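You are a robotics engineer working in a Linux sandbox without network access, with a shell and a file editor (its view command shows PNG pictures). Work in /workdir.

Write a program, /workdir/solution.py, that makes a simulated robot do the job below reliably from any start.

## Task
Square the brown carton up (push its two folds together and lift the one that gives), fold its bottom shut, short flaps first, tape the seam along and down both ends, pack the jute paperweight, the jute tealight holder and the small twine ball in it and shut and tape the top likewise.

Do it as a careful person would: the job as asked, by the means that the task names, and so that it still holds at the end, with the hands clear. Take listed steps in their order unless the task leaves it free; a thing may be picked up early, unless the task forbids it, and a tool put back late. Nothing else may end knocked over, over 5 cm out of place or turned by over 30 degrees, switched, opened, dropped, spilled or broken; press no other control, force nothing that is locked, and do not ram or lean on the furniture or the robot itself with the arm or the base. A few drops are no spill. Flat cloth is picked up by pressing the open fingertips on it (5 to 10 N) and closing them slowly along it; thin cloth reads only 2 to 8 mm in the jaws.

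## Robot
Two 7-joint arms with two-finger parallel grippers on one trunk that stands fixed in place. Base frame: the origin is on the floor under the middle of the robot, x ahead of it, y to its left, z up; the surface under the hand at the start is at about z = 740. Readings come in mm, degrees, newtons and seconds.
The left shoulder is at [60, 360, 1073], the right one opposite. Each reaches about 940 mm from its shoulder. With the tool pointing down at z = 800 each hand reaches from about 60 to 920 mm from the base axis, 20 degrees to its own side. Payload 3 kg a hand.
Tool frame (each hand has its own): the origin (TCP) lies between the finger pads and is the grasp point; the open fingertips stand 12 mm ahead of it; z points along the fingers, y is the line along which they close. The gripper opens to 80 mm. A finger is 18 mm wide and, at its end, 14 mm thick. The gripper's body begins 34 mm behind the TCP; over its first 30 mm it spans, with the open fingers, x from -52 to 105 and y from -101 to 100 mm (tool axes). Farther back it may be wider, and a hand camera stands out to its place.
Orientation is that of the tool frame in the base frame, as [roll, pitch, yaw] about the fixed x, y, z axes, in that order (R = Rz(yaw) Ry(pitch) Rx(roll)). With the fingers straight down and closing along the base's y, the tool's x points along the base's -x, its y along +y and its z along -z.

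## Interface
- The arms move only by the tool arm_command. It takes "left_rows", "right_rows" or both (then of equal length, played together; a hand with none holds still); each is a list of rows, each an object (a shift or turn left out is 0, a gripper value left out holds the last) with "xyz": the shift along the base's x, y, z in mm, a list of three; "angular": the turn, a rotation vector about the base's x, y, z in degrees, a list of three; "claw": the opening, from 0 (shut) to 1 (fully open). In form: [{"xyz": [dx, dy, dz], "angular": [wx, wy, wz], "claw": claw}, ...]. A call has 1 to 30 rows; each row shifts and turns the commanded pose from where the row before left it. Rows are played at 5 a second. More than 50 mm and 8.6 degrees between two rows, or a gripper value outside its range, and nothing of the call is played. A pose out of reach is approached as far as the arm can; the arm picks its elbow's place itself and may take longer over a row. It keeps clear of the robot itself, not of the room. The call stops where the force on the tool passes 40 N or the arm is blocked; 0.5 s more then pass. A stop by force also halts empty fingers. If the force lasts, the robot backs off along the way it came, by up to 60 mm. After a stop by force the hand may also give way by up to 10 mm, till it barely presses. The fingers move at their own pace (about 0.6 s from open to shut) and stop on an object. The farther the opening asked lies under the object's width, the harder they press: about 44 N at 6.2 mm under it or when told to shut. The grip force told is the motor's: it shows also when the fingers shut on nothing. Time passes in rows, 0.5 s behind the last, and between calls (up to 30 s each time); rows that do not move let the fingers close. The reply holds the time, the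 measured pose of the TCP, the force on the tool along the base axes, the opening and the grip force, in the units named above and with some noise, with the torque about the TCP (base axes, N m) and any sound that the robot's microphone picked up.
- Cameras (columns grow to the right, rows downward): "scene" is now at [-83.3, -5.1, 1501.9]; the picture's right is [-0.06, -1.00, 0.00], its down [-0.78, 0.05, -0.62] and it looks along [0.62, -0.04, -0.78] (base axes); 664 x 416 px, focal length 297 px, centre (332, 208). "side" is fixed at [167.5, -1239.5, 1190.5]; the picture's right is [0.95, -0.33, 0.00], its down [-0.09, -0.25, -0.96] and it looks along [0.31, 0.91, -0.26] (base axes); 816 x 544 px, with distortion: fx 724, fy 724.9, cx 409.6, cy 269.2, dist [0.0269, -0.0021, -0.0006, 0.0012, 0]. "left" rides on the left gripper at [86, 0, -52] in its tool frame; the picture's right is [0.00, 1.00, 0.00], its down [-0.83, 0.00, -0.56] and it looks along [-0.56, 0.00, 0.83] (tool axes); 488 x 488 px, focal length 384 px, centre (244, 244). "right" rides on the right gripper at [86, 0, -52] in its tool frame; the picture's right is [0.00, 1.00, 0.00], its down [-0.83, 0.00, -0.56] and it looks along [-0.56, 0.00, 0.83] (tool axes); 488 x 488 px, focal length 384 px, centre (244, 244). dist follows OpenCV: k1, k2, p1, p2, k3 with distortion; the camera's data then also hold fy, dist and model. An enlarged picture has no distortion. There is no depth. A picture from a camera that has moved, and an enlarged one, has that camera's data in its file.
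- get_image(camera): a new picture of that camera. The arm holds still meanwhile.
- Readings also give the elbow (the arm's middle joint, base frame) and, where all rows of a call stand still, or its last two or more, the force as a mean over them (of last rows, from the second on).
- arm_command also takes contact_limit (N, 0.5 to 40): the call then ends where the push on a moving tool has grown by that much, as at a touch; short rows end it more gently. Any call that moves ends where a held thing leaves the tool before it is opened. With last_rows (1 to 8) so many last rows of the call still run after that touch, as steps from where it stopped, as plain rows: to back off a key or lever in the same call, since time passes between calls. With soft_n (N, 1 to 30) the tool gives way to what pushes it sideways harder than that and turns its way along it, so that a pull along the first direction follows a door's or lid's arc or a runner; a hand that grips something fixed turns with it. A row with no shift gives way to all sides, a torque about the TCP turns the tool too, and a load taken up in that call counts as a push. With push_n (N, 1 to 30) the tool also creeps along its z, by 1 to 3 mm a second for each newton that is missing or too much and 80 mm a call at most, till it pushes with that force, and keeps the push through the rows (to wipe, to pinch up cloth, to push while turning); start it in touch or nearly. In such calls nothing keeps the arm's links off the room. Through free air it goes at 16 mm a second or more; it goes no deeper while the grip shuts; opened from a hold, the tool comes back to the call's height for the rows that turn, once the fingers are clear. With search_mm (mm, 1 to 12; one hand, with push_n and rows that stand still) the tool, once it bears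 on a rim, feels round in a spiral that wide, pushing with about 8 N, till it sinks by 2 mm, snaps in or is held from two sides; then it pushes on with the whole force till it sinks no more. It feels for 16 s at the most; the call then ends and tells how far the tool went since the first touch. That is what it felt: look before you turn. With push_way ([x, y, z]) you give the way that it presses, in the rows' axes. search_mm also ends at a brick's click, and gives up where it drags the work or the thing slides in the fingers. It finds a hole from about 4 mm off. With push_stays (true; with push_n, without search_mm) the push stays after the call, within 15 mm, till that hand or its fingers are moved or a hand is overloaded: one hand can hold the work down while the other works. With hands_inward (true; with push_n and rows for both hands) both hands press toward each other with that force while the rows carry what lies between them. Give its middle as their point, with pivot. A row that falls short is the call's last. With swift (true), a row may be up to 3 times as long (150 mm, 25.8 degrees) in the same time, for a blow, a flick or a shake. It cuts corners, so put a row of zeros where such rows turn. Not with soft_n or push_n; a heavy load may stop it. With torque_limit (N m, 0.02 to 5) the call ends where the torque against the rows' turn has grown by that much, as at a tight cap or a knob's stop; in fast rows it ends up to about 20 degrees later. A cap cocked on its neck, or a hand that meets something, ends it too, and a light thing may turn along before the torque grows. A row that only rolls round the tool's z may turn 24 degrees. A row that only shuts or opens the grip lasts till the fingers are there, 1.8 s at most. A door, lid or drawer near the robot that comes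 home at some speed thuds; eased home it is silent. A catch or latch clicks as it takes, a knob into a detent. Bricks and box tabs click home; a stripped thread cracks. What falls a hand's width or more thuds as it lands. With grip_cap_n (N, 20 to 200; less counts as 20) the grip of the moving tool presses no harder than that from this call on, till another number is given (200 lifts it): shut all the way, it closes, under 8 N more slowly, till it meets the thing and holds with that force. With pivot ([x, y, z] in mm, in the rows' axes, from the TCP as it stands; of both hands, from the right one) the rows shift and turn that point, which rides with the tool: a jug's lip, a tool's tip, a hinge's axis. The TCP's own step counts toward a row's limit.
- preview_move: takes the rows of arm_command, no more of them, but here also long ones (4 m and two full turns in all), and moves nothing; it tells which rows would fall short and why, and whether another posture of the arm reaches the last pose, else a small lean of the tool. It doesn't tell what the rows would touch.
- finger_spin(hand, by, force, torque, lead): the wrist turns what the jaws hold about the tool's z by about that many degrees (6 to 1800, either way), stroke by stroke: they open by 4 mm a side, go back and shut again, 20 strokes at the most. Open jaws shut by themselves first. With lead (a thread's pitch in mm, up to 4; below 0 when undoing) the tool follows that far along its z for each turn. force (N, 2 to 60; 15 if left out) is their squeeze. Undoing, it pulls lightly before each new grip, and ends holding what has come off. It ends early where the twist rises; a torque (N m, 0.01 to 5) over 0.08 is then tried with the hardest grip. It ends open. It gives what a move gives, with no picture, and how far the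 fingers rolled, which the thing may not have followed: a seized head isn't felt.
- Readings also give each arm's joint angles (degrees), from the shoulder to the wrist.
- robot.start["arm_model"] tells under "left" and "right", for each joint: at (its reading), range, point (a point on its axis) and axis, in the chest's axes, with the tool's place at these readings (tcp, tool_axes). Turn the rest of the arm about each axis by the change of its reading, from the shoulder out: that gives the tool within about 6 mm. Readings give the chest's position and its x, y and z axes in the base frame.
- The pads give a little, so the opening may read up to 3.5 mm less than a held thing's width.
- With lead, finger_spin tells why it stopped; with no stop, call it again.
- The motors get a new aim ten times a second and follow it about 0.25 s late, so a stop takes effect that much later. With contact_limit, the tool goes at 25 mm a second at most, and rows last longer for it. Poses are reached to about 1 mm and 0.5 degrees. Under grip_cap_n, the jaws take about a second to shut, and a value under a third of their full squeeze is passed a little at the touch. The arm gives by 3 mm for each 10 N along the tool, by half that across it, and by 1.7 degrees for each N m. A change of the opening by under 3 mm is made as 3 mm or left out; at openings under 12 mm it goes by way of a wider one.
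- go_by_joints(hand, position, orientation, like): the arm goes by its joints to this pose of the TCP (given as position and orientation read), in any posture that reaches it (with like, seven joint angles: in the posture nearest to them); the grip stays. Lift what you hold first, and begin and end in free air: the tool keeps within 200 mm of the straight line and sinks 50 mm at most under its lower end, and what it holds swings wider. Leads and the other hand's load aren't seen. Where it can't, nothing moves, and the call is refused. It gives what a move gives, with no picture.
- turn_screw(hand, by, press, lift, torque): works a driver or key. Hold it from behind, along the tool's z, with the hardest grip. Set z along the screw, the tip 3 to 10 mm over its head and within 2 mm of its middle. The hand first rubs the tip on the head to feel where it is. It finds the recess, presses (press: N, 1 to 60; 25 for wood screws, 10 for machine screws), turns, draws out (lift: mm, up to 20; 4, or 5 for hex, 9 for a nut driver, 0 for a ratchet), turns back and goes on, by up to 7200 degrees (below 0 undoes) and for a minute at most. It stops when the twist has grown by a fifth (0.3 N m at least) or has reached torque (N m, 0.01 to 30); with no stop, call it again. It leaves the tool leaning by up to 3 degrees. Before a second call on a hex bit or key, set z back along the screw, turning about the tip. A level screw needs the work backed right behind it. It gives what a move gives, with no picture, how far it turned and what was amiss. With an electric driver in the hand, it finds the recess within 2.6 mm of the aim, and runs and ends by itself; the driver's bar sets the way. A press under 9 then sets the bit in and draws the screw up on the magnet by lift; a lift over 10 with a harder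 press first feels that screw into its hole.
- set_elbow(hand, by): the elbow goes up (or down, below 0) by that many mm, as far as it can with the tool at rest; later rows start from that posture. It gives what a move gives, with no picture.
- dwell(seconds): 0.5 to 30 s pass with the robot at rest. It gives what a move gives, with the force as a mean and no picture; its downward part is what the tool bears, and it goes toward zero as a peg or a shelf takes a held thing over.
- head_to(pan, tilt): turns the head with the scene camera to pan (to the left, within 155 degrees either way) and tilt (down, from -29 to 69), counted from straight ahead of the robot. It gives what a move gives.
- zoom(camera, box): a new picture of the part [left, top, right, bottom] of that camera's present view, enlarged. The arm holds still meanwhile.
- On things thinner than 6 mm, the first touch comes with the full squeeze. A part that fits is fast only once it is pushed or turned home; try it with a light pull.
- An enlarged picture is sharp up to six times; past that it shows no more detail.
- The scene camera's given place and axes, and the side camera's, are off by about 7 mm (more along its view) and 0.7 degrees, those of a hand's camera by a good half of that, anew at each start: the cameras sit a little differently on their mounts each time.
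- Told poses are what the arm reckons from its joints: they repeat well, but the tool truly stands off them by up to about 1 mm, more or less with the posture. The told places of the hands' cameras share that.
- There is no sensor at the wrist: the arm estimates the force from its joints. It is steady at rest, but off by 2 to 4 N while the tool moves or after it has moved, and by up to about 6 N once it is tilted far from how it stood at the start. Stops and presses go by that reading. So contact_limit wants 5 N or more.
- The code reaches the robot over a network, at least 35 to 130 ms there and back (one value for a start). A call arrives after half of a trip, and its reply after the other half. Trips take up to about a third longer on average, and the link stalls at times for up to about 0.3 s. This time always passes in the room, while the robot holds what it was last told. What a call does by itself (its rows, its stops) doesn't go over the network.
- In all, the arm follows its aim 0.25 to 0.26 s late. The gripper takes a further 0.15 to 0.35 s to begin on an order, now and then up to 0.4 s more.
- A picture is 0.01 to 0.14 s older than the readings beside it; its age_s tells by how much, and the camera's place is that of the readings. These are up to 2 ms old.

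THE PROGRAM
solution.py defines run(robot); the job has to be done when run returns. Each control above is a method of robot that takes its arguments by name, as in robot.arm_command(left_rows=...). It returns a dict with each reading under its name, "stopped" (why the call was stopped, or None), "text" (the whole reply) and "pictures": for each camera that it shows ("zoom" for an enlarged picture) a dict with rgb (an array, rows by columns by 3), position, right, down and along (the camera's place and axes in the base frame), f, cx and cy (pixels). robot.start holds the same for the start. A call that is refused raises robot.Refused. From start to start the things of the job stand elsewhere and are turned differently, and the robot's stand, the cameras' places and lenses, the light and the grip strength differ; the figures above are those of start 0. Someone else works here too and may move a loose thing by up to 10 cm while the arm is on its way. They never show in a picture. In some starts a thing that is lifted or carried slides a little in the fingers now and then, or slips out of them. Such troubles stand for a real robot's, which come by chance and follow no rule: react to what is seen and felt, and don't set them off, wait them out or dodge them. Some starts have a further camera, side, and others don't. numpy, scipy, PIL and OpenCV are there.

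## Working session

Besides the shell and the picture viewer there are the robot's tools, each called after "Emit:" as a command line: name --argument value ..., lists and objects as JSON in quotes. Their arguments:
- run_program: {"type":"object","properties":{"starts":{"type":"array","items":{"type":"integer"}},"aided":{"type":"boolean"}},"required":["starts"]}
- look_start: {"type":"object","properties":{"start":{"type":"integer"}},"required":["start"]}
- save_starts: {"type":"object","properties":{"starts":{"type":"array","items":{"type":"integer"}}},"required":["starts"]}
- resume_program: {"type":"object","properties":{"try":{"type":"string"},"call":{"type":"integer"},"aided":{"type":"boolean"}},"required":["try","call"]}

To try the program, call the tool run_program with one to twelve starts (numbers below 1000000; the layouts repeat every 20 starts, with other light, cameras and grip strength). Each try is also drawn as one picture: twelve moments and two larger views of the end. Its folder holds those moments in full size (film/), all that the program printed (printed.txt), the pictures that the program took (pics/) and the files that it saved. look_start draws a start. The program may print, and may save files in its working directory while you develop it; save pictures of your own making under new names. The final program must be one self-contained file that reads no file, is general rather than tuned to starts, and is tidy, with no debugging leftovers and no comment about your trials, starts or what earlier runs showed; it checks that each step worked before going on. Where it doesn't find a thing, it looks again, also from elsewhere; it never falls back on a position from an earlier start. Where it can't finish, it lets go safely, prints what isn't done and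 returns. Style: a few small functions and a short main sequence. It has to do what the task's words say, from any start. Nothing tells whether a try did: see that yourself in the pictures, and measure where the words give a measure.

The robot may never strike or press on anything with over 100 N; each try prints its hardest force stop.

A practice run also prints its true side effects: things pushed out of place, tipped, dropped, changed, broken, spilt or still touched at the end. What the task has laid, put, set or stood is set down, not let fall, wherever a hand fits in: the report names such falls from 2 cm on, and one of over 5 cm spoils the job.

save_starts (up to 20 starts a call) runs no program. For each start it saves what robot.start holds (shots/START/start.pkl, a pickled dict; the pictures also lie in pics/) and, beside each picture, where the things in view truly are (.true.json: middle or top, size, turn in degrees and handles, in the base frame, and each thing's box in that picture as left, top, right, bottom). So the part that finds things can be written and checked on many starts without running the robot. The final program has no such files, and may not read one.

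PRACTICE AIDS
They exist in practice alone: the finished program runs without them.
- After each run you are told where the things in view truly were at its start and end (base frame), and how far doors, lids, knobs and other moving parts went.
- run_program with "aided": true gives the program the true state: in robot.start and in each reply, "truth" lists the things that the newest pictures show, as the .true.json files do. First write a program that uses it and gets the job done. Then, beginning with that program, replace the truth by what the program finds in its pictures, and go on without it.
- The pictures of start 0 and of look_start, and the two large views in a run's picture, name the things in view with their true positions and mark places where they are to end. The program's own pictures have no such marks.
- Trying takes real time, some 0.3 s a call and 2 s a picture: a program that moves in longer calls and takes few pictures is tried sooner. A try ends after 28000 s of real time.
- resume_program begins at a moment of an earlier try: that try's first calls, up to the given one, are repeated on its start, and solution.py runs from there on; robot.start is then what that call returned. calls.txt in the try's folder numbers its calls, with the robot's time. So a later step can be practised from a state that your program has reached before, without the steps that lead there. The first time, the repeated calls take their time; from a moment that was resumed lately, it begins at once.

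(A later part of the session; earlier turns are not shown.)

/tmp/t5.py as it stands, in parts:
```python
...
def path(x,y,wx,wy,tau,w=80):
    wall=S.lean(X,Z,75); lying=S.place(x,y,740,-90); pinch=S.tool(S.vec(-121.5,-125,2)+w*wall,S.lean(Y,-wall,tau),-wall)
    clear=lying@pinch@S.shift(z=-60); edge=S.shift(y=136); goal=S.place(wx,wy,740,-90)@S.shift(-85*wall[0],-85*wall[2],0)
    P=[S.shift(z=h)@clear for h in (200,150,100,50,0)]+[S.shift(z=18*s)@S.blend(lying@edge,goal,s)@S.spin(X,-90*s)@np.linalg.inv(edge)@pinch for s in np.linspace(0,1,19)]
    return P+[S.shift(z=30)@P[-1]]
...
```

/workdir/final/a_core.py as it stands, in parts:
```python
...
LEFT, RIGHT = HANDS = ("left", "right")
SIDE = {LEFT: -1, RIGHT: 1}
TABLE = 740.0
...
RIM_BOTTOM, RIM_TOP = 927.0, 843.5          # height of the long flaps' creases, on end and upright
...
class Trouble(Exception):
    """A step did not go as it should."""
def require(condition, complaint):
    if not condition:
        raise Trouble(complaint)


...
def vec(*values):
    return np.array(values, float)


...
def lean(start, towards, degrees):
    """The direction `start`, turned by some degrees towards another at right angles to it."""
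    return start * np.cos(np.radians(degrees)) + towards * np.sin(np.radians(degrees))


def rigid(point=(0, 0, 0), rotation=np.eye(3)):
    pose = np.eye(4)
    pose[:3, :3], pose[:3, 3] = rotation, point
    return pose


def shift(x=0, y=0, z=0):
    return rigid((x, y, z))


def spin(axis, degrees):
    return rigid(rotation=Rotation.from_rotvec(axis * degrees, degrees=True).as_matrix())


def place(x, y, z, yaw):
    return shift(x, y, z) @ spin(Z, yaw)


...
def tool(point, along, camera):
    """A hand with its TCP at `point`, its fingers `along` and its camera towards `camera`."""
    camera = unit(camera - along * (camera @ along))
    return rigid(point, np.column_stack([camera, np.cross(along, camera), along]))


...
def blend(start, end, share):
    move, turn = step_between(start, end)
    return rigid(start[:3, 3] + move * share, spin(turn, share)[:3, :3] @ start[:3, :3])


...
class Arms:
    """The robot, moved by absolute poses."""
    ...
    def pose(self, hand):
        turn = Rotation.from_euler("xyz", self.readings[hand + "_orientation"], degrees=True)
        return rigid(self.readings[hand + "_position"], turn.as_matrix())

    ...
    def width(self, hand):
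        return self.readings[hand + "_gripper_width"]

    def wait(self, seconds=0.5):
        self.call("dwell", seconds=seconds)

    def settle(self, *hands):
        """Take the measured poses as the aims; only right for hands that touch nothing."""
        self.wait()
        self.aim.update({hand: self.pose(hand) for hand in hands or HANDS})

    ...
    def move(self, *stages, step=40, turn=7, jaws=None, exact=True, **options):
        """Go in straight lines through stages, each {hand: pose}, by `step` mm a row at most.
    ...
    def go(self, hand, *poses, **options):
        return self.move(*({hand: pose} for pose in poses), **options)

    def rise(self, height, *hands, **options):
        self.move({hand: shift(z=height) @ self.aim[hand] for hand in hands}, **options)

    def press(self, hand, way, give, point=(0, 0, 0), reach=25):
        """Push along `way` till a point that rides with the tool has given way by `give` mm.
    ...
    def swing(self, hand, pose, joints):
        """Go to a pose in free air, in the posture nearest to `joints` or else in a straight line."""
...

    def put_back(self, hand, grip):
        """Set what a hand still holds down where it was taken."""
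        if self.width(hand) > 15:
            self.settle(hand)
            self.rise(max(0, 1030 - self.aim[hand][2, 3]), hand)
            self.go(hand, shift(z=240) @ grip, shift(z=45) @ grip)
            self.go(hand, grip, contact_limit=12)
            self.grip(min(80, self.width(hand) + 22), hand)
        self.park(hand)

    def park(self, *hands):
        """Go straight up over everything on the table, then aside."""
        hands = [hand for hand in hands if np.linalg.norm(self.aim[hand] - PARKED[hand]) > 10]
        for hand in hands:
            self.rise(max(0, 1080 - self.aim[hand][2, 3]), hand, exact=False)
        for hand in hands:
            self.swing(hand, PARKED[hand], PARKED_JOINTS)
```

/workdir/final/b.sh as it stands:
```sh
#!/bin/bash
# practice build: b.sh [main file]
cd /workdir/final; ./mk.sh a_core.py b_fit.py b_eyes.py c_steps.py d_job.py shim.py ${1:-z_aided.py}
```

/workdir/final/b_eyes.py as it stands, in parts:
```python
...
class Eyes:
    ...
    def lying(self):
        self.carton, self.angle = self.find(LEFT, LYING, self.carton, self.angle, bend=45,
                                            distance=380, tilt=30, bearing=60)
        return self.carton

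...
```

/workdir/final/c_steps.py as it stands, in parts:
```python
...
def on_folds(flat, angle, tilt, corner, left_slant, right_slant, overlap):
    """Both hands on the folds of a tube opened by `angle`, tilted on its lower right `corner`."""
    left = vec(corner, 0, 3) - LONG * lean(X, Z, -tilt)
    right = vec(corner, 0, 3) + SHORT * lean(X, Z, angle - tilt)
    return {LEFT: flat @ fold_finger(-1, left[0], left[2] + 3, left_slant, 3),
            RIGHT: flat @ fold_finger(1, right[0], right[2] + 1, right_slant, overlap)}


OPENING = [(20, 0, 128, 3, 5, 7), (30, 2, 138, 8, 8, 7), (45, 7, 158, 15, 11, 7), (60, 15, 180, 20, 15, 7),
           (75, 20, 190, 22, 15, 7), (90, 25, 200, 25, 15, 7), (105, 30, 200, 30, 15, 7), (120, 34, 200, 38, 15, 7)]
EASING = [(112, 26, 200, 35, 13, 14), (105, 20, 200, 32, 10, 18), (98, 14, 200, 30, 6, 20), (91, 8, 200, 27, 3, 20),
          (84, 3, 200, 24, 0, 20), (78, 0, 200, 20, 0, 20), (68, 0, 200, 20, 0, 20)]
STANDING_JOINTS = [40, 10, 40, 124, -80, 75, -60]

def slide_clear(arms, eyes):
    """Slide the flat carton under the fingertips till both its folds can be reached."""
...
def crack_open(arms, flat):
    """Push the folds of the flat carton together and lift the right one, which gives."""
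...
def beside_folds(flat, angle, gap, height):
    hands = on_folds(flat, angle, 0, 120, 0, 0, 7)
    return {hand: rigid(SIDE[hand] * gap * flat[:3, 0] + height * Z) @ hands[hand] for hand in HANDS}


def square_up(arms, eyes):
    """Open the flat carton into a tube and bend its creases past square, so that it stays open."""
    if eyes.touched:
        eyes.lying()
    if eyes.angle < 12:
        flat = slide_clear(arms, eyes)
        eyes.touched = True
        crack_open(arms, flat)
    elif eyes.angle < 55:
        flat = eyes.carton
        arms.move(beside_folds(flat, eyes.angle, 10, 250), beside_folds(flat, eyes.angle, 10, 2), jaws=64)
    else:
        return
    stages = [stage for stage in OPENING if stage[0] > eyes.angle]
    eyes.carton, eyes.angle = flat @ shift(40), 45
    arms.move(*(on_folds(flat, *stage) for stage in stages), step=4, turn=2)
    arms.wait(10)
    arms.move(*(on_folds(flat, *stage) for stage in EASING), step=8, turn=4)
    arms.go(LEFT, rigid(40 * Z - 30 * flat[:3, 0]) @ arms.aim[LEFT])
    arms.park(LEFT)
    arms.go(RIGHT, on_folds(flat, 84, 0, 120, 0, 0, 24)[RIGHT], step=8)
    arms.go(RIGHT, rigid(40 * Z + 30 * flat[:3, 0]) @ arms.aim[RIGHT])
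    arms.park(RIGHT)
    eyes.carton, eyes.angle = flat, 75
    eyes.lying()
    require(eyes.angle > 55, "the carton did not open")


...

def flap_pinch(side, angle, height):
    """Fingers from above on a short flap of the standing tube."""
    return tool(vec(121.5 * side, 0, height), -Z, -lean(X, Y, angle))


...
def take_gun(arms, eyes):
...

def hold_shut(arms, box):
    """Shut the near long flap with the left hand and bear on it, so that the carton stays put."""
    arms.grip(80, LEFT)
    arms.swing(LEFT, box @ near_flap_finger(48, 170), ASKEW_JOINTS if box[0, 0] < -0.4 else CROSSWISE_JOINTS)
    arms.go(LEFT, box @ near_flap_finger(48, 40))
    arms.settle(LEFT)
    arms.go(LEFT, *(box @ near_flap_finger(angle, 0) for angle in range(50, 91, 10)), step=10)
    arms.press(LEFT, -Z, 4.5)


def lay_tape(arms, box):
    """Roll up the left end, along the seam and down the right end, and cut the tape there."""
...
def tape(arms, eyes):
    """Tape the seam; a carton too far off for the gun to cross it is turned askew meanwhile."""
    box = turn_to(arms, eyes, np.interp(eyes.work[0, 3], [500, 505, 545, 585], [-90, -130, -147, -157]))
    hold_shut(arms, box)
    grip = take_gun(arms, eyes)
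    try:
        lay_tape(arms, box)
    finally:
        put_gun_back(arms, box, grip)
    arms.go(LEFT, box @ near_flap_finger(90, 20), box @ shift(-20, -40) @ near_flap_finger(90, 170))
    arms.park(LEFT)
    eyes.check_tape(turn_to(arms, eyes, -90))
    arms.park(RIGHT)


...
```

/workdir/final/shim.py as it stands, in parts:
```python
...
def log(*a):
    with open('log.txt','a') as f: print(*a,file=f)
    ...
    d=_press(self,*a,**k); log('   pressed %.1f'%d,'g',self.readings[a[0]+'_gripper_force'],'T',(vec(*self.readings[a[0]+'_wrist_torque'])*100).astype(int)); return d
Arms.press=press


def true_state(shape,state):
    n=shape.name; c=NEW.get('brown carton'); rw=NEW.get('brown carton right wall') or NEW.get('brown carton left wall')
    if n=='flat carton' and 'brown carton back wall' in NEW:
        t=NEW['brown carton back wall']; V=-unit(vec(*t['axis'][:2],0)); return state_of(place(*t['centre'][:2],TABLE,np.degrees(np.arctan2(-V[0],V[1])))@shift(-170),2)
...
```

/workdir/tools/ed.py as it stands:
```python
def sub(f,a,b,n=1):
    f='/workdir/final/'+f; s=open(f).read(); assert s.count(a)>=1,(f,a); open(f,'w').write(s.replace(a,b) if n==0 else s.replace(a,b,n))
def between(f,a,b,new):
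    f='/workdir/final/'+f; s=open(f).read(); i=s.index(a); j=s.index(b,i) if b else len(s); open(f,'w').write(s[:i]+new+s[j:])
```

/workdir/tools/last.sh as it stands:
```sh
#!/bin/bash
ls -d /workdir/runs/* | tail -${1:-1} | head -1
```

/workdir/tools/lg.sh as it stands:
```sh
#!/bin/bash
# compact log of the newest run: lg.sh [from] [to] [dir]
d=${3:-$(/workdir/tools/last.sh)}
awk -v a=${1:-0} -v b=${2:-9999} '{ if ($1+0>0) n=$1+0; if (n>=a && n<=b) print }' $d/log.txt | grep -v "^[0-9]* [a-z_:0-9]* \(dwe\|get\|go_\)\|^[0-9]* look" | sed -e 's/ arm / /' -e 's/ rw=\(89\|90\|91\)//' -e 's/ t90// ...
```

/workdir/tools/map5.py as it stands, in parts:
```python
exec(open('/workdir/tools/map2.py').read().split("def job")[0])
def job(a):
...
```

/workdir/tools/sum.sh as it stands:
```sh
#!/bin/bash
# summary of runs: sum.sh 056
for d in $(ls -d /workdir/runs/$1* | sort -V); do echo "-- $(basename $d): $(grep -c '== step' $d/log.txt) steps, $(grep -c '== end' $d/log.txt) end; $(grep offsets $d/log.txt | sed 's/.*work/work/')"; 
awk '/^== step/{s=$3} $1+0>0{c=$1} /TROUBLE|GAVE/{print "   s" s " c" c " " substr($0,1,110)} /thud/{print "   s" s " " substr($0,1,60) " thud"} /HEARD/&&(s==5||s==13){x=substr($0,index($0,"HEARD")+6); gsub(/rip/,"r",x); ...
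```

```bash
cd /workdir
cat > /tmp/e.py <<'E'
import sys; sys.path.insert(0,'/workdir/tools')
from ed import *
sub('a_core.py','''    def put_back(self, hand, grip):''','''    def can_follow(self, hand, poses):
        steps = map(step_between, [self.pose(hand), *poses], poses)
        rows = [{"xyz": move.tolist(), "angular": by.tolist()} for move, by in steps]
        return "fall short" not in self.robot.preview_move(**{hand + "_rows": rows})["text"]

    def put_back(self, hand, grip):''')
sub('c_steps.py','''(84, 3, 200, 24, 0, 20), (78, 0, 200, 20, 0, 20), (68, 0, 200, 20, 0, 20)]
STANDING_JOINTS = [40, 10, 40, 124, -80, 75, -60]''','''(84, 3, 200, 24, 0, 20), (78, 1.5, 200, 20, 0, 20), (68, 1.5, 200, 20, 0, 20)]
# Two ways to take the lying tube: the hand's slant, its camera up or down, and the arm's posture.
TIPPING = [(20, 1, [40, 10, 40, 124, -80, 75, -60]), (35, -1, [-25, -55, 95, 125, -10, 45, 75])]''')
between('c_steps.py','def square_up(arms, eyes):','def flap_pinch(','''def bend_open(arms, eyes):
    """Open the carton into a tube and bend its creases past square, so that it stays open."""
    def follow(stages, **pace):
        for stage in stages:
            try:
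                arms.move(on_folds(flat, *stage), **pace)
            except Trouble:
                arms.move(on_folds(flat, *stage), **pace)

    if eyes.angle < 12:
        flat = slide_clear(arms, eyes)
        eyes.touched = True
        crack_open(arms, flat)
    else:
        flat = eyes.carton
        arms.move(beside_folds(flat, eyes.angle, 10, 250), beside_folds(flat, eyes.angle, 10, 2), jaws=64)
    stages = [stage for stage in OPENING if stage[0] > eyes.angle]
    eyes.carton, eyes.angle = flat @ shift(60), 45
    follow(stages, step=4, turn=2)
    arms.wait(10)
    follow(EASING, step=8, turn=4)
    arms.move({hand: rigid(40 * Z + 30 * SIDE[hand] * flat[:3, 0]) @ arms.aim[hand] for hand in HANDS})
    arms.park(*HANDS)
    eyes.carton, eyes.angle = flat @ shift(90), 75
    eyes.lying()


def square_up(arms, eyes):
    """Open the carton, then push it back to where it lay, within the left hand's reach."""
    if eyes.touched:
        eyes.lying()
    if eyes.angle < 55:
        bend_open(arms, eyes)
    require(eyes.angle > 55, "the carton did not open")
    tube, goal = eyes.carton, shift(y=eyes.flat_place[1, 3] - eyes.carton[1, 3]) @ eyes.carton
    arms.park(LEFT)
    arms.go(RIGHT, *(beside_folds(tube, eyes.angle, 14, height)[RIGHT] for height in (150, -15)), jaws=64)
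    arms.go(RIGHT, beside_folds(goal, eyes.angle + 9, 0, -17)[RIGHT], step=8)
    arms.go(RIGHT, beside_folds(goal, eyes.angle, 20, 40)[RIGHT])
    arms.park(RIGHT)
    eyes.carton = goal


def tipping_path(eyes, slant, camera):
    """The left hand's way down behind the left bottom flap, on to it, and round till the tube stands."""
    wall, edge = lean(X, Z, eyes.angle), shift(y=136)
    pinch = tool(vec(-121.5, -125, 2) + 95 * wall, lean(Y, -wall, slant), camera * wall)
    clear = eyes.carton @ pinch @ shift(z=-50)
    goal = eyes.work @ shift(-85 * wall[0], -85 * wall[2], 0)
    return [shift(z=200) @ clear, clear, *(shift(z=18 * share) @ blend(eyes.carton @ edge, goal, share)
                                           @ spin(X, -90 * share) @ np.linalg.inv(edge) @ pinch
                                           for share in np.linspace(0, 1, 19))]


def stand_up(arms, eyes):
    """Take the lying tube by its left bottom flap and tip it on end, at the work place."""
    eyes.lying()
    arms.grip(40, LEFT)
    for slant, camera, joints in TIPPING[::1 if eyes.work[0, 3] > 480 else -1]:
        hover, *path = tipping_path(eyes, slant, camera)
        with suppress(Trouble):
            arms.swing(LEFT, hover, joints)
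            if arms.can_follow(LEFT, path):
                break
        arms.park(LEFT)
    else:
        raise Trouble("the left bottom flap is out of reach")
    arms.go(LEFT, path[0])
    require(not arms.go(LEFT, path[1], contact_limit=8), "the hand met the carton")
    arms.grip(0, LEFT)
    require(arms.width(LEFT) > 0.5, "the left bottom flap was missed")
    arms.go(LEFT, *path[2:], step=25)
    arms.settle(LEFT)
    arms.press(LEFT, -Z, 2, reach=32)
    arms.grip(32, LEFT)
    arms.rise(50, LEFT)
    arms.park(LEFT)
    eyes.carton = shift(z=RIM_BOTTOM - TABLE) @ eyes.work


''')
sub('c_steps.py','''    hold_shut(arms, box)
    grip = take_gun(arms, eyes)
    try:
        lay_tape(arms, box)''','''    grip = take_gun(arms, eyes)
    try:
        hold_shut(arms, box)
        lay_tape(arms, box)''')
sub('shim.py','''Arms.press=press
''','''Arms.press=press
_cf=Arms.can_follow
def can_follow(self,*a):
    r=_cf(self,*a); log('   can_follow',r,self.readings['left_joint angles']); return r
Arms.can_follow=can_follow
''')
E
python3 /tmp/e.py && final/b.sh
```

```text
(no output)
```

Emit:
run_program --starts '[3,5,6,7]' --aided true

```text
start 3: the program ran to its end; ended at 293 s after 181 calls; force stops 1, the hardest at 40 N; side effects: none; picture: runs/063_start3/film.png
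truly, at the start (base frame, mm): brown carton middle [470.0, -240.0, 742.0], turned -90.0 degrees; jute paperweight middle [505.0, 95.0, 765.0], turned -153.0 degrees; brown carton inside top [425.0, -240.0, 828.0], turned -90.0 degrees; jute tealight holder middle [459.0, 184.0, 769.0], turned -153.0 degrees; small twine ball middle [551.0, 6.0, 770.0], turned -153.0 degrees; brown carton back wall middle [470.0, -410.0, 752.0], turned to 178.0 degrees (shut 90.0, open 0.0); brown carton back bottom flap middle [376.0, -410.0, 752.0], turned to 0.0 degrees (shut 90.0, open 0.0); brown carton right wall middle [470.0, -445.0, 745.0], turned to 2.0 degrees (shut 90.0, open 0.0); brown carton right bottom flap middle [380.0, -445.0, 745.0], turned to -0.0 degrees (shut 90.0, open 0.0); brown carton back top flap middle [564.0, -410.0, 752.0], turned to 0.0 degrees (shut 90.0, open 0.0); project board middle [505.0, 95.0, 744.0], turned -153.0 degrees; brown carton front bottom flap middle [376.0, -240.0, 742.0], turned to 0.0 degrees (shut 90.0, open 0.0); brown carton right top flap middle [560.0, -445.0, 745.0], turned to -0.0 degrees (shut 90.0, open 0.0); brown carton left wall middle [470.0, -205.0, 749.0], turned to 2.0 degrees (shut 90.0, open 0.0); brown carton left bottom flap middle [380.0, -205.0, 749.0], turned to 0.0 degrees (shut 90.0, open 0.0); brown carton front top flap middle [564.0, -240.0, 742.0], turned to 0.0 degrees (shut 90.0, open 0.0)
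truly, at the end (base frame, mm): brown carton middle [424.0, -272.0, 742.0], turned -90.0 degrees; jute paperweight middle [505.0, 95.0, 765.0], turned -153.0 degrees; brown carton inside top [379.0, -272.0, 828.0], turned -90.0 degrees; jute tealight holder middle [459.0, 184.0, 769.0], turned -153.0 degrees; small twine ball middle [551.0, 6.0, 770.0], turned -153.0 degrees; brown carton right bottom flap middle [333.0, -423.0, 823.0], turned to -0.1 degrees (shut 90.0, open 0.0); brown carton right wall middle [423.0, -424.0, 823.0], turned to 69.6 degrees (shut 90.0, open 0.0); brown carton back bottom flap middle [330.0, -331.0, 905.0], turned to 0.0 degrees (shut 90.0, open 0.0); brown carton back wall middle [424.0, -331.0, 905.0], turned to 110.4 degrees (shut 90.0, open 0.0); brown carton right top flap middle [513.0, -424.0, 823.0], turned to -0.0 degrees (shut 90.0, open 0.0); red tape gun middle [500.0, -629.0, 769.0], turned 0.0 degrees; brown carton back top flap middle [518.0, -332.0, 905.0], turned to 0.0 degrees (shut 90.0, open 0.0); lining kit tray middle [610.0, 608.0, 758.0], turned -90.0 degrees
truly, parts that move: brown carton back wall turns from 90 (shut) to 0 (open) degrees: 178 at the start, 57.2 to 178 on the way, 110.4 at the end; brown carton back bottom flap turns from 90 (shut) to 0 (open) degrees: 0 at the start, 0 to 0 on the way, 0 at the end; brown carton right wall turns from 90 (shut) to 0 (open) degrees: 2 at the start, 2 to 122.8 on the way, 69.6 at the end; brown carton right bottom flap turns from 90 (shut) to 0 (open) degrees: -0 at the start, -0.1 to -0 on the way, -0.1 at the end; brown carton back top flap turns from 90 (shut) to 0 (open) degrees: 0 at the start, 0 to 0 on the way, 0 at the end; brown carton front bottom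 flap turns from 90 (shut) to 0 (open) degrees: 0 at the start, 0 to 0.1 on the way, 0.1 at the end; brown carton right top flap turns from 90 (shut) to 0 (open) degrees: -0 at the start, -0 to -0 on the way, -0 at the end; brown carton left wall turns from 90 (shut) to 0 (open) degrees: 2 at the start, 2 to 122.8 on the way, 69.6 at the end
Trouble: the left bottom flap is out of reach.
Trouble: the left bottom flap is out of reach.
Trouble: the left bottom flap is out of reach.
GAVE UP 2

start 5: the program ran to its end; ended at 691 s after 348 calls; force stops 0; side effects: none; picture: runs/063_start5/film.png
truly, at the start (base frame, mm): brown carton middle [637.0, -209.0, 742.0], turned -89.0 degrees; jute paperweight middle [703.0, 113.0, 765.0], turned -158.0 degrees; brown carton inside top [592.0, -210.0, 828.0], turned -89.0 degrees; jute tealight holder middle [666.0, 206.0, 769.0], turned -158.0 degrees; small twine ball middle [741.0, 21.0, 770.0], turned -158.0 degrees; project board middle [703.0, 113.0, 744.0], turned -158.0 degrees; brown carton back bottom flap middle [546.0, -381.0, 752.0], turned to 0.0 degrees (shut 90.0, open 0.0); brown carton back wall middle [640.0, -379.0, 752.0], turned to 178.0 degrees (shut 90.0, open 0.0); brown carton front bottom flap middle [543.0, -211.0, 742.0], turned to 0.0 degrees (shut 90.0, open 0.0); brown carton left bottom flap middle [546.0, -176.0, 749.0], turned to 0.0 degrees (shut 90.0, open 0.0); brown carton right bottom flap middle [550.0, -416.0, 745.0], turned to -0.0 degrees (shut 90.0, open 0.0); brown carton left wall middle [636.0, -174.0, 749.0], turned to 2.0 degrees (shut 90.0, open 0.0); brown carton back top flap middle [733.0, -377.0, 752.0], turned to 0.0 degrees (shut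 90.0, open 0.0); brown carton front top flap middle [730.0, -208.0, 742.0], turned to 0.0 degrees (shut 90.0, open 0.0); brown carton left top flap middle [726.0, -173.0, 749.0], turned to 0.0 degrees (shut 90.0, open 0.0)
truly, at the end (base frame, mm): brown carton middle [533.0, -86.0, 876.0], turned -153.0 degrees; jute paperweight middle [703.0, 113.0, 765.0], turned -158.0 degrees; brown carton inside top [572.0, -163.0, 921.0], turned -153.0 degrees; jute tealight holder middle [666.0, 206.0, 769.0], turned -158.0 degrees; small twine ball middle [741.0, 21.0, 770.0], turned -158.0 degrees; brown carton right wall middle [461.0, -220.0, 876.0], turned to 87.8 degrees (shut 90.0, open 0.0)
truly, parts that move: brown carton back bottom flap turns from 90 (shut) to 0 (open) degrees: 0 at the start, -1.6 to 90.3 on the way, 90.2 at the end; brown carton back wall turns from 90 (shut) to 0 (open) degrees: 178 at the start, 50.1 to 178 on the way, 92.2 at the end; brown carton front bottom flap turns from 90 (shut) to 0 (open) degrees: 0 at the start, -3.1 to 90.3 on the way, 90.3 at the end; brown carton left bottom flap turns from 90 (shut) to 0 (open) degrees: 0 at the start, -3.6 to 122.2 on the way, 90 at the end; brown carton right bottom flap turns from 90 (shut) to 0 (open) degrees: -0 at the start, -0 to 122.4 on the way, 90 at the end; brown carton left wall turns from 90 (shut) to 0 (open) degrees: 2 at the start, 2 to 129.9 on the way, 87.8 at the end; brown carton back top flap turns from 90 (shut) to 0 (open) degrees: 0 at the start, -2 to 1.5 on the way, 0.7 at the end; brown carton front top flap turns from 90 (shut) to 0 (open) degrees: 0 at the start, -0.3 to 2.8 on the way, 1.9 at the end
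Trouble: the right hand fell short.
Trouble: the right hand met nothing to press on.
Trouble: the tape was not cut.
GAVE UP 5

start 6: the program ran to its end; ended at 380 s after 221 calls; force stops 1, the hardest at 40 N; side effects: none; picture: runs/063_start6/film.png
truly, at the start (base frame, mm): jute paperweight middle [419.0, 121.0, 765.0], turned -8.0 degrees; brown carton inside top [364.0, -214.0, 828.0], turned -67.0 degrees; jute tealight holder middle [405.0, 22.0, 769.0], turned -8.0 degrees; small twine ball middle [433.0, 220.0, 770.0], turned -8.0 degrees; project board middle [419.0, 121.0, 744.0], turned -8.0 degrees; brown carton back wall middle [473.0, -352.0, 752.0], turned to 178.0 degrees (shut 90.0, open 0.0); brown carton back top flap middle [559.0, -314.0, 752.0], turned to 0.0 degrees (shut 90.0, open 0.0); brown carton right wall middle [487.0, -384.0, 745.0], turned to 2.0 degrees (shut 90.0, open 0.0); brown carton right top flap middle [569.0, -348.0, 745.0], turned to -0.0 degrees (shut 90.0, open 0.0); brown carton front top flap middle [491.0, -159.0, 742.0], turned to 0.0 degrees (shut 90.0, open 0.0); brown carton left wall middle [391.0, -164.0, 749.0], turned to 2.0 degrees (shut 90.0, open 0.0); brown carton back bottom flap middle [386.0, -389.0, 752.0], turned to 0.0 degrees (shut 90.0, open 0.0); brown carton left top flap middle [474.0, -128.0, 749.0], turned to 0.0 degrees (shut 90.0, open 0.0); brown carton right bottom flap middle [404.0, -420.0, 745.0], turned to -0.0 degrees (shut 90.0, open 0.0); brown carton front bottom flap middle [319.0, -233.0, 742.0], turned to 0.0 degrees (shut 90.0, open 0.0); brown carton left bottom flap middle [308.0, -199.0, 749.0], turned to 0.0 degrees (shut 90.0, open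 0.0)
truly, at the end (base frame, mm): brown carton middle [378.0, -233.0, 742.0], turned -89.0 degrees; jute paperweight middle [419.0, 121.0, 765.0], turned -8.0 degrees; brown carton inside top [333.0, -233.0, 828.0], turned -89.0 degrees; jute tealight holder middle [405.0, 22.0, 769.0], turned -8.0 degrees; small twine ball middle [433.0, 220.0, 770.0], turned -8.0 degrees; brown carton right wall middle [381.0, -383.0, 823.0], turned to 70.4 degrees (shut 90.0, open 0.0); brown carton right bottom flap middle [291.0, -385.0, 823.0], turned to -0.1 degrees (shut 90.0, open 0.0); brown carton back wall middle [379.0, -290.0, 906.0], turned to 109.6 degrees (shut 90.0, open 0.0); brown carton right top flap middle [470.0, -381.0, 823.0], turned to -0.0 degrees (shut 90.0, open 0.0); brown carton back bottom flap middle [285.0, -291.0, 905.0], turned to 0.4 degrees (shut 90.0, open 0.0); red tape gun middle [511.0, -570.0, 769.0], turned 11.0 degrees; brown carton back top flap middle [473.0, -288.0, 906.0], turned to 0.0 degrees (shut 90.0, open 0.0); lining kit tray middle [610.0, 658.0, 758.0], turned -90.0 degrees
truly, parts that move: brown carton back wall turns from 90 (shut) to 0 (open) degrees: 178 at the start, 56.8 to 178 on the way, 109.6 at the end; brown carton back top flap turns from 90 (shut) to 0 (open) degrees: 0 at the start, 0 to 0 on the way, 0 at the end; brown carton right wall turns from 90 (shut) to 0 (open) degrees: 2 at the start, 2 to 123.2 on the way, 70.4 at the end; brown carton right top flap turns from 90 (shut) to 0 (open) degrees: -0 at the start, -0 to -0 on the way, -0 at the end; brown carton front top flap turns from 90 (shut) to 0 (open) degrees: 0 at the start, 0 to 0.1 on the way, 0.1 at the end; brown carton left wall turns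 from 90 (shut) to 0 (open) degrees: 2 at the start, 2 to 123.2 on the way, 70.4 at the end; brown carton back bottom flap turns from 90 (shut) to 0 (open) degrees: 0 at the start, 0 to 0.4 on the way, 0.4 at the end; brown carton left top flap turns from 90 (shut) to 0 (open) degrees: 0 at the start, 0 to 0 on the way, 0 at the end
Trouble: the left bottom flap is out of reach.
Trouble: the left bottom flap is out of reach.
Trouble: the left bottom flap is out of reach.
GAVE UP 2

start 7: the program ran to its end; ended at 877 s after 434 calls; force stops 0; side effects: none; picture: runs/063_start7/film.png
truly, at the start (base frame, mm): brown carton middle [470.0, -140.0, 742.0], turned -90.0 degrees; jute paperweight middle [566.0, 148.0, 765.0], turned 98.0 degrees; brown carton inside top [425.0, -140.0, 828.0], turned -90.0 degrees; jute tealight holder middle [665.0, 162.0, 769.0], turned 98.0 degrees; small twine ball middle [467.0, 134.0, 770.0], turned 98.0 degrees; brown carton left wall middle [470.0, -105.0, 749.0], turned to 2.0 degrees (shut 90.0, open 0.0); brown carton front top flap middle [564.0, -140.0, 742.0], turned to 0.0 degrees (shut 90.0, open 0.0); brown carton left top flap middle [560.0, -105.0, 749.0], turned to 0.0 degrees (shut 90.0, open 0.0); brown carton back wall middle [470.0, -310.0, 752.0], turned to 178.0 degrees (shut 90.0, open 0.0); brown carton back top flap middle [564.0, -310.0, 752.0], turned to 0.0 degrees (shut 90.0, open 0.0); brown carton front bottom flap middle [376.0, -140.0, 742.0], turned to 0.0 degrees (shut 90.0, open 0.0); brown carton left bottom flap middle [380.0, -105.0, 749.0], turned to 0.0 degrees (shut 90.0, open 0.0); brown carton back bottom flap middle [376.0, -310.0, 752.0], turned to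 0.0 degrees (shut 90.0, open 0.0); project board middle [566.0, 148.0, 744.0], turned 98.0 degrees; carton leaflet middle [765.0, -195.0, 873.0], turned -90.0 degrees; red tape gun middle [500.0, -530.0, 769.0], turned 0.0 degrees
truly, at the end (base frame, mm): brown carton middle [472.0, -183.0, 792.0], turned -90.0 degrees; jute paperweight middle [406.0, -90.0, 764.0], turned 179.0 degrees; brown carton inside top [385.0, -182.0, 748.0], turned -90.0 degrees; jute tealight holder middle [405.0, -264.0, 767.0], turned 170.0 degrees; small twine ball middle [406.0, -185.0, 764.0], turned -180.0 degrees; red tape gun middle [499.0, -530.0, 769.0], turned 0.0 degrees; brown carton right top flap middle [384.0, -261.0, 839.0], turned to 90.0 degrees (shut 90.0, open 0.0); lining kit tray middle [610.0, 708.0, 758.0], turned -90.0 degrees
truly, parts that move: brown carton left wall turns from 90 (shut) to 0 (open) degrees: 2 at the start, 2 to 128.2 on the way, 89.5 at the end; brown carton front top flap turns from 90 (shut) to 0 (open) degrees: 0 at the start, -0.2 to 90.3 on the way, 90.2 at the end; brown carton left top flap turns from 90 (shut) to 0 (open) degrees: 0 at the start, -1.2 to 120.1 on the way, 90 at the end; brown carton back wall turns from 90 (shut) to 0 (open) degrees: 178 at the start, 51.8 to 178 on the way, 90.5 at the end; brown carton back top flap turns from 90 (shut) to 0 (open) degrees: 0 at the start, -2.6 to 90.3 on the way, 90.3 at the end; brown carton front bottom flap turns from 90 (shut) to 0 (open) degrees: 0 at the start, -2.7 to 90.3 on the way, 90 at the end; brown carton left bottom flap turns from 90 (shut) to 0 (open) degrees: 0 at the start, -3.5 to 129.1 on the way, 89.7 at the end; brown carton back bottom flap turns from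 90 (shut) to 0 (open) degrees: 0 at the start, 0 to 90.3 on the way, 90 at the end
```

```bash
cd /workdir; tools/sum.sh 063; grep can_follow runs/063*/log.txt
```

```text
-- 063_start3: 3 steps, 0 end; work [ 385. -170.] flat [ 415.  -321.7]
   s2 c124 TROUBLE the left bottom flap is out of reach
   s2 c146 TROUBLE the left bottom flap is out of reach
   s2 c168 TROUBLE the left bottom flap is out of reach
   s2 c178 GAVE UP 2
   g
-- 063_start5: 6 steps, 0 end; work [ 582.9 -164.4] flat [ 565.9 -291.9]
   s5 c186 TROUBLE the right hand fell short
   s5 c258 TROUBLE the right hand met nothing to press on
   s5 c337 TROUBLE the tape was not cut
   s5 c347 GAVE UP 5
   g24.1 <4.5> r S <4.6> r <24.3> r r <3.9> rrrrr r r <11.6> r S
-- 063_start6: 3 steps, 0 end; work [ 385.  -270.8] flat [ 375. -283.]
   s2 c167 TROUBLE the left bottom flap is out of reach
   s2 c189 TROUBLE the left bottom flap is out of reach
   s2 c211 TROUBLE the left bottom flap is out of reach
   s2 c221 GAVE UP 2
   g
-- 063_start7: 14 steps, 1 end; work [ 385. -170.] flat [ 465.  -215.4]
   g35.0 <5.4> r <15.5> r r <7.6> rrrrr r rr r <5.8> r S <6.0> r <16.7> r r <7.1> rrrrr r <13.0> rSr r S
   [76 76 77 78 77 73 79 72 70][73 73 70 69 66 67 51 46 46][76 76 78 77 77 77 79 72 68][72 71 71 70 69 69 63 60 67]
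runs/063_start3/log.txt:   can_follow False [48.6, 12.8, 37.9, 112.8, -62.7, 79.6, 95.7]
runs/063_start3/log.txt:   can_follow False [51.5, 12.8, 35.0, 112.5, -62.2, 79.6, 96.0]
runs/063_start3/log.txt:   can_follow False [51.2, 13.0, 35.3, 112.2, -61.9, 79.9, 95.5]
runs/063_start5/log.txt:   can_follow True [45.1, 15.3, 28.6, 117.1, -89.2, 71.3, -61.1]
runs/063_start7/log.txt:   can_follow True [-6.1, -49.5, 76.4, 143.9, -10.6, 35.8, 73.3]
```

```bash
cd /workdir; awk '/== step 1/{p=1} p' runs/063_start3/log.txt | grep -v "look:\|view:\|slide_clear\|pressed\|squeeze\|dwe" | cut -c1-175 | sed -n '4,48p'
```

```text
70 crack_open:562 arm L[422 -103 994] F[0 -2 0] w64.1 R[422 -543 994] F[-2 2 -1] w64.1 | C[423 -240 742] y-89 t0
71 crack_open:563 arm L[422 -102 824] F[0 -2 2] w64.1 R[423 -543 823] F[-1 0 -1] w64.1 | C[423 -240 742] y-89 t0
73 crack_open:565 arm L[421 -101 754] F[-1 -2 2] w64.1 R[422 -544 754] F[-1 0 -1] w64.1 | C[423 -240 742] y-89 t0
81 follow:581 arm L[421 -116 752] F[2 21 2] w64.1 R[423 -536 808] F[-3 -20 4] w64.1 | rw=20 C[424 -246 742] y-89 t0
82 follow:581 arm L[420 -125 759] F[2 21 -2] w64.1 R[423 -536 829] F[-1 -18 5] w64.1 | rw=30 C[423 -255 745] y-89 t2
83 follow:581 arm L[420 -147 778] F[-1 0 -2] w64.1 R[423 -539 851] F[0 -4 0] w64.1 | rw=45 C[424 -279 760] y-89 t5 STOP stopped in row 8 (right hand): the force on the tool pa
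84 follow:583 arm L[421 -146 782] F[-1 2 -3] w64.1 R[422 -539 851] F[0 -4 1] w64.1 | rw=45 C[424 -278 762] y-90 t6
85 follow:581 arm L[421 -174 814] F[1 3 -1] w64.1 R[422 -547 867] F[-4 -3 0] w64.1 | rw=60 C[423 -303 779] y-90 t13
86 follow:581 arm L[421 -190 834] F[-2 2 -1] w64.1 R[422 -535 886] F[-1 -3 -4] w64.1 | rw=75 C[423 -317 788] y-90 t19
87 follow:581 arm L[421 -208 852] F[0 1 -4] w64.1 R[422 -519 900] F[-2 -3 -2] w64.1 | C[423 -331 798] y-90 t24
88 follow:581 arm L[421 -217 870] F[-1 0 -3] w64.1 R[422 -491 911] F[-3 -1 -2] w64.1 | rw=108 C[422 -335 803] y-90 t31
89 follow:581 arm L[421 -225 883] F[0 1 -1] w64.1 R[422 -459 916] F[0 -2 0] w64.1 | rw=123 C[423 -338 811] y-90 t35
91 follow:581 arm L[421 -209 854] F[0 0 2] w64.1 R[422 -457 910] F[-1 -2 -2] w64.1 | rw=117 C[424 -335 796] y-90 t27
92 follow:581 arm L[421 -199 832] F[2 0 -1] w64.1 R[422 -460 906] F[-1 -2 -1] w64.1 | rw=112 C[424 -336 784] y-90 t20
93 follow:581 arm L[421 -192 808] F[0 -1 1] w64.1 R[422 -464 904] F[-3 1 -3] w64.1 | rw=105 C[423 -336 770] y-90 t14
94 follow:581 arm L[421 -187 784] F[1 1 0] w64.1 R[422 -466 905] F[-1 -2 -1] w64.1 | rw=96 C[423 -341 750] y-90 t4
95 follow:581 arm L[421 -186 764] F[1 -2 1] w64.1 R[422 -472 905] F[0 -1 0] w64.1 | C[423 -342 742] y-90 t0
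96 follow:581 arm L[421 -186 759] F[0 -2 2] w64.1 R[422 -486 902] F[0 1 -1] w64.1 | rw=86 C[423 -341 742] y-90 t0
97 follow:581 arm L[421 -186 759] F[0 -2 0] w64.1 R[422 -514 893] F[-1 0 -1] w64.1 | rw=76 C[423 -341 742] y-90 t0
98 bend_open:597 arm L[421 -156 798] F[0 -4 1] w64.1 R[422 -544 933] F[-1 0 -1] w64.1 | rw=70 C[423 -341 742] y-90 t0
99 bend_open:598 arm L[421 -155 1081] F[1 -2 -1] w64.1 | rw=70 C[423 -341 742] y-90 t0
100 bend_open:598 arm R[422 -544 1081] F[0 2 -1] w64.1 | rw=70 C[423 -341 742] y-90 t0
101 bend_open:598 go_ L[349 600 1080] F[2 -1 0] w64.1 | rw=70 C[423 -341 742] y-90 t0
102 bend_open:598 go_ R[349 -600 1080] F[-1 -1 0] w64.1 | rw=70 C[423 -341 742] y-90 t0
   fit opened carton 0.67 [ 423. -337.  743.  -90.   69.] err [ 0.2  4.5  3.2 -0.3 -0.3]
106 square_up:611 arm L[368 -256 1183] F[1 1 1] w80.1 | rw=70 C[423 -341 742] y-90 t0
107 square_up:611 go_ L[349 600 1080] F[1 -3 0] w80.1 | rw=70 C[423 -341 742] y-90 t0
108 square_up:612 arm R[422 -539 894] F[-1 0 1] w64.1 | rw=70 C[423 -341 742] y-90 t0
109 square_up:613 arm R[423 -400 899] F[-1 0 -1] w64.1 | rw=92 C[424 -273 742] y-90 t0
110 square_up:614 arm R[422 -446 949] F[0 0 -1] w64.1 | rw=72 C[424 -272 742] y-90 t0
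111 square_up:615 arm R[423 -447 1080] F[-2 1 1] w64.1 | rw=70 C[424 -272 742] y-90 t0
112 square_up:615 go_ R[350 -601 1080] F[0 0 -2] w64.1 | rw=70 C[424 -272 742] y-90 t0
== step 2 at call 112
   fit opened carton 0.64 [ 424. -267.  744.  -91.   69.] err [ 0.2  4.6  3.7 -1.  -0.7]
116 stand_up:633 arm L[370 -173 1178] F[-1 -1 2] w40.0 | rw=70 C[424 -272 742] y-90 t0
118 stand_up:637 arm L[268 -188 1067] F[1 0 1] w40.0 | rw=70 C[424 -272 742] y-90 t0
   can_follow False [48.6, 12.8, 37.9, 112.8, -62.7, 79.6, 95.7]
119 stand_up:640 arm L[269 -188 1080] F[-1 0 0] w40.0 | rw=70 C[424 -272 742] y-90 t0
120 stand_up:640 go_ L[350 600 1080] F[1 -2 0] w40.0 | rw=70 C[424 -272 742] y-90 t0
122 stand_up:637 arm L[316 314 1068] F[-1 0 0] w40.0 | rw=70 C[424 -272 742] y-90 t0
123 stand_up:640 arm L[315 314 1102] F[1 -1 0] w40.0 | rw=70 C[424 -272 742] y-90 t0
124 stand_up:640 go_ L[350 600 1080] F[-1 -1 1] w40.0 | rw=70 C[424 -272 742] y-90 t0
TROUBLE the left bottom flap is out of reach
126 let_go:962 arm R[350 -600 1080] F[0 0 -1] w80.1 | rw=70 C[424 -272 742] y-90 t0
127 let_go:963 arm R[350 -600 1110] F[-1 0 -2] w80.1 | rw=70 C[424 -272 742] y-90 t0
```

```bash
cd /workdir && tools/lg.sh 140 260 runs/063_start5 | cut -c1-170 | grep -v "let_go\|park" | head -90
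```

```text
140 set_square:665 L[584 -44 1088] F[2 0 -2] w40.5 R[588 -287 1088] F[-2 3 0] w40.0 | rw=82 C[504 -155 872] y-89 t89
141 set_square:666 L[584 -44 989] F[0 0 1] w40.5 R[588 -287 989] F[0 1 0] w40.0 
142 set_square:667 L[584 -44 989] F[0 1 1] w3.3 R[588 -287 989] F[0 1 0] w3.3 | rw=83 C[502 -158 872] y-88 t89
143 set_square:669 L[583 -42 989] F[0 2 0] w3.3 R[584 -286 989] F[0 -1 -2] w3.3 | C[498 -164 872] y-89 t88
144 set_square:671 L[583 -42 989] F[1 0 -1] w32.3 R[584 -286 989] F[0 2 0] w32.3 
145 set_square:672 L[582 -42 1086] F[1 1 0] w32.3 R[584 -286 1087] F[-1 1 -1] w32.3 
146 set_square:673 R[584 -285 1087] F[0 2 0] w32.3 
== step 4 at call 147
   fit open carton 0.49 [ 581. -165.  930.  -89.   90.] err [-4.2 -0.8  2.5  0.3  1.1]
151 fold_short_flaps:701 L[598 33 1086] F[0 0 -1] w79.6 R[607 -362 1086] F[0 2 -1] w79.9 
152 fold_short_flaps:702 L[598 27 998] F[1 1 0] w79.6 R[607 -357 998] F[-1 1 0] w79.9 
153 fold_short_flaps:703 L[599 -46 909] F[2 -2 6] w80.1 R[606 -284 908] F[0 4 4] w80.1 | Fbf=-3 lbf=121 rbf=122 C[497 -166 872] y-89 t88
155 fold_short_flaps:705 L[599 -52 981] F[0 1 0] w79.6 R[605 -278 981] F[-1 2 0] w79.9 | lbf=73 rbf=74 C[496 -165 872] y-89 t88
156 fold_short_flaps:706 L[598 2 1105] F[2 -1 0] w79.6 R[607 -332 1105] F[-1 1 -2] w79.9 
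157 fold_long_flaps:723 L[490 0 1023] F[0 0 0] w31.9 
158 fold_long_flaps:724 R[560 -167 1072] F[0 2 -2] w79.9 
159 fold_long_flaps:725 R[561 -167 937] F[1 0 0] w79.9 | C[496 -165 872] y-89 t88
160 fold_half:718 L[490 -64 993] F[0 2 -1] w31.9 
161 fold_half:719 L[491 -64 993] F[1 1 -1] w3.3 | rw=88 C[495 -165 872] y-89 t88
162 fold_half:721 L[529 -62 981] F[-1 0 3] w3.5 | Fbf=34 rw=88 C[495 -164 872] y-88 t88
163 fold_long_flaps:727 R[608 -361 1130] F[-2 2 0] w79.9 | Fbf=35 rbf=83 rw=88 C[494 -165 872] y-88 t89
164 fold_long_flaps:728 R[671 -331 1023] F[0 -2 1] w31.9 
165 fold_half:718 R[670 -268 994] F[-2 -1 3] w31.9 
166 fold_half:719 R[670 -268 994] F[-3 -1 3] w3.3 
167 fold_half:721 R[633 -270 987] F[0 -3 14] w6.2 | bbf=23 Fbf=31 lbf=86 rbf=84 C[491 -162 872] y-92 t88
168 fold_long_flaps:730 L[555 -62 945] F[1 0 3] w3.7 R[605 -269 945] F[-5 -4 6] w3.3 | bbf=73 Fbf=73 rw=88 C[493 -165 872] y-88 t88
170 fold_long_flaps:732 L[538 -62 974] F[-1 -2 -1] w3.3 R[622 -269 974] F[-4 -1 1] w3.3 | bbf=43 Fbf=46 rw=88 C[493 -164 873] y-88 t89
171 fold_long_flaps:733 L[537 -62 974] F[-1 -1 -1] w16.5 R[623 -269 974] F[-3 -3 2] w16.5 | bbf=41 Fbf=42 rw=88 C[493 -164 872] y-88 t88
172 fold_long_flaps:734 L[574 56 1092] F[-1 -1 0] w16.5 R[586 -388 1092] F[-3 -3 1] w16.5 
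173 fold_long_flaps:735 R[586 -388 1092] F[-3 -3 0] w16.5 
175 fold_long_flaps:736 L[580 -126 1012] F[1 1 0] w76.1 
176 fold_long_flaps:737 L[580 -127 946] F[1 0 10] w75.5 | bbf=84 Fbf=83 rw=88 C[493 -165 872] y-88 t88
178 fold_long_flaps:739 L[579 -127 1072] F[1 1 0] w76.1 | bbf=50 Fbf=49 rw=88 C[493 -164 872] y-88 t88
== step 5 at call 178
   fit folded carton 0.48 [ 578. -168.  926.  -88.   52.] err [ -1.8  -3.5  -0.9  -0.2 -17.7]
182 turn_to:843 L[572 -150 1159] F[1 0 0] w80.1 
186 turn_to:845 R[581 -325 1067] F[0 1 -1] w16.5 
TROUBLE the right hand fell short
   fit folded carton 0.60 [ 581. -164.  924.  -89.   85.] err [ 1.   0.3 -3.4 -0.5 14.7]
200 turn_to:843 L[547 -94 1195] F[0 1 0] w80.1 
204 turn_to:846 L[460 -166 906] F[1 0 2] w80.1 R[702 -161 906] F[-1 2 1] w79.9 
206 turn_to:848 L[568 -74 905] F[-1 3 0] w80.1 R[648 -256 905] F[2 -1 -1] w79.9 | bbf=50 Fbf=49 rw=88 C[533 -103 876] y-156
207 turn_to:850 L[551 -35 975] F[0 0 0] w80.1 R[664 -294 975] F[-2 2 0] w79.9 
208 turn_to:851 L[552 -35 1080] F[0 0 -1] w80.1 
210 turn_to:852 R[665 -294 1078] F[0 2 0] w79.9 
   fit folded carton 0.49 [ 568. -184.  925. -156.   53.] err [  3.3   0.1  -2.4  -0.2 -17.2]
   fit folded carton 0.50 [ 568. -184.  925. -156.   54.] err [ 3.2  0.1 -2.1 -0.2  0.8]
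   fit tape gun 0.78 [ 903. -676.  769.   -1.    0.] err [-1.   0.7 -1.2  0.4  0. ]
223 take_gun:769 R[721 -642 923] F[-2 1 -1] w44.0 | bbf=50 C[533 -103 876] y-156
224 take_gun:770 R[721 -641 853] F[-2 1 0] w44.0 
225 take_gun:771 R[722 -641 776] F[-3 2 0] w44.0 | C[533 -103 876] y-156
226 take_gun:772 R[722 -641 773] F[-2 1 1] w44.0 
227 take_gun:773 R[722 -641 773] F[-2 0 1] w22.0 
229 hold_shut:781 L[350 600 1080] F[2 1 1] w80.1 
231 hold_shut:783 L[569 -83 972] F[0 0 0] w80.1 | bbf=50 Fbf=49 rw=88 C[533 -103 876] y-156
233 hold_shut:785 L[573 -93 909] F[-2 0 6] w80.1 | bbf=50 Fbf=87 rw=88 C[533 -102 876] y-156
234 hold_shut:786 L[573 -93 907] F[2 -2 7] w80.1 | bbf=50 rw=88 C[533 -102 876] y-156
235 hold_shut:786 L[573 -93 906] F[-1 -3 10] w80.1 
   pressed 4.5 g 0.4 T [-16  15   4]
236 lay_tape:800 R[721 -641 922] F[-1 1 -4] w22.0 
237 roll:792 R[733 -113 1131] F[-1 -2 -4] w22.0 
238 roll:792 R[720 -119 1065] F[-2 -2 -2] w22.0 
240 roll:792 R[714 -123 1066] F[0 -3 -3] w22.0 
242 press:797 R[706 -126 1066] F[-2 -2 -4] w22.0 
243 press:797 R[701 -129 1066] F[3 -1 -4] w22.0 
244 press:797 R[698 -130 1066] F[4 1 -4] w22.0 | bbf=50 rw=88 C[533 -102 876] y-157 HEARD rip
245 press:797 R[697 -131 1066] F[4 -1 -3] w22.2 | bbf=50 rw=88 C[533 -102 876] y-157
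246 press:797 R[696 -131 1066] F[4 0 -3] w22.2 
247 press:797 R[694 -132 1066] F[5 -1 -3] w22.2 | bbf=50 rw=88 C[532 -102 876] y-157
248 press:797 R[692 -132 1066] F[4 0 -3] w22.4 
250 put_gun_back:827 R[691 -134 1208] F[-1 -2 -3] w22.0 | bbf=48 rw=88 C[532 -102 876] y-157 HEARD snap
251 put_gun_back:828 R[284 -311 1216] F[0 -2 -3] w22.0 | bbf=48 rw=88 C[532 -102 876] y-157
253 put_gun_back:829 R[284 -312 1216] F[0 -2 -2] w22.0 
254 put_gun_back:829 R[720 -641 818] F[-2 0 -4] w22.0 
255 put_gun_back:829 R[720 -640 774] F[-1 0 -2] w22.0 
256 put_gun_back:829 R[720 -640 775] F[-2 0 1] w44.0 
257 put_gun_back:829 R[720 -641 1082] F[-1 1 -1] w44.0 
TROUBLE the right hand met nothing to press on
```

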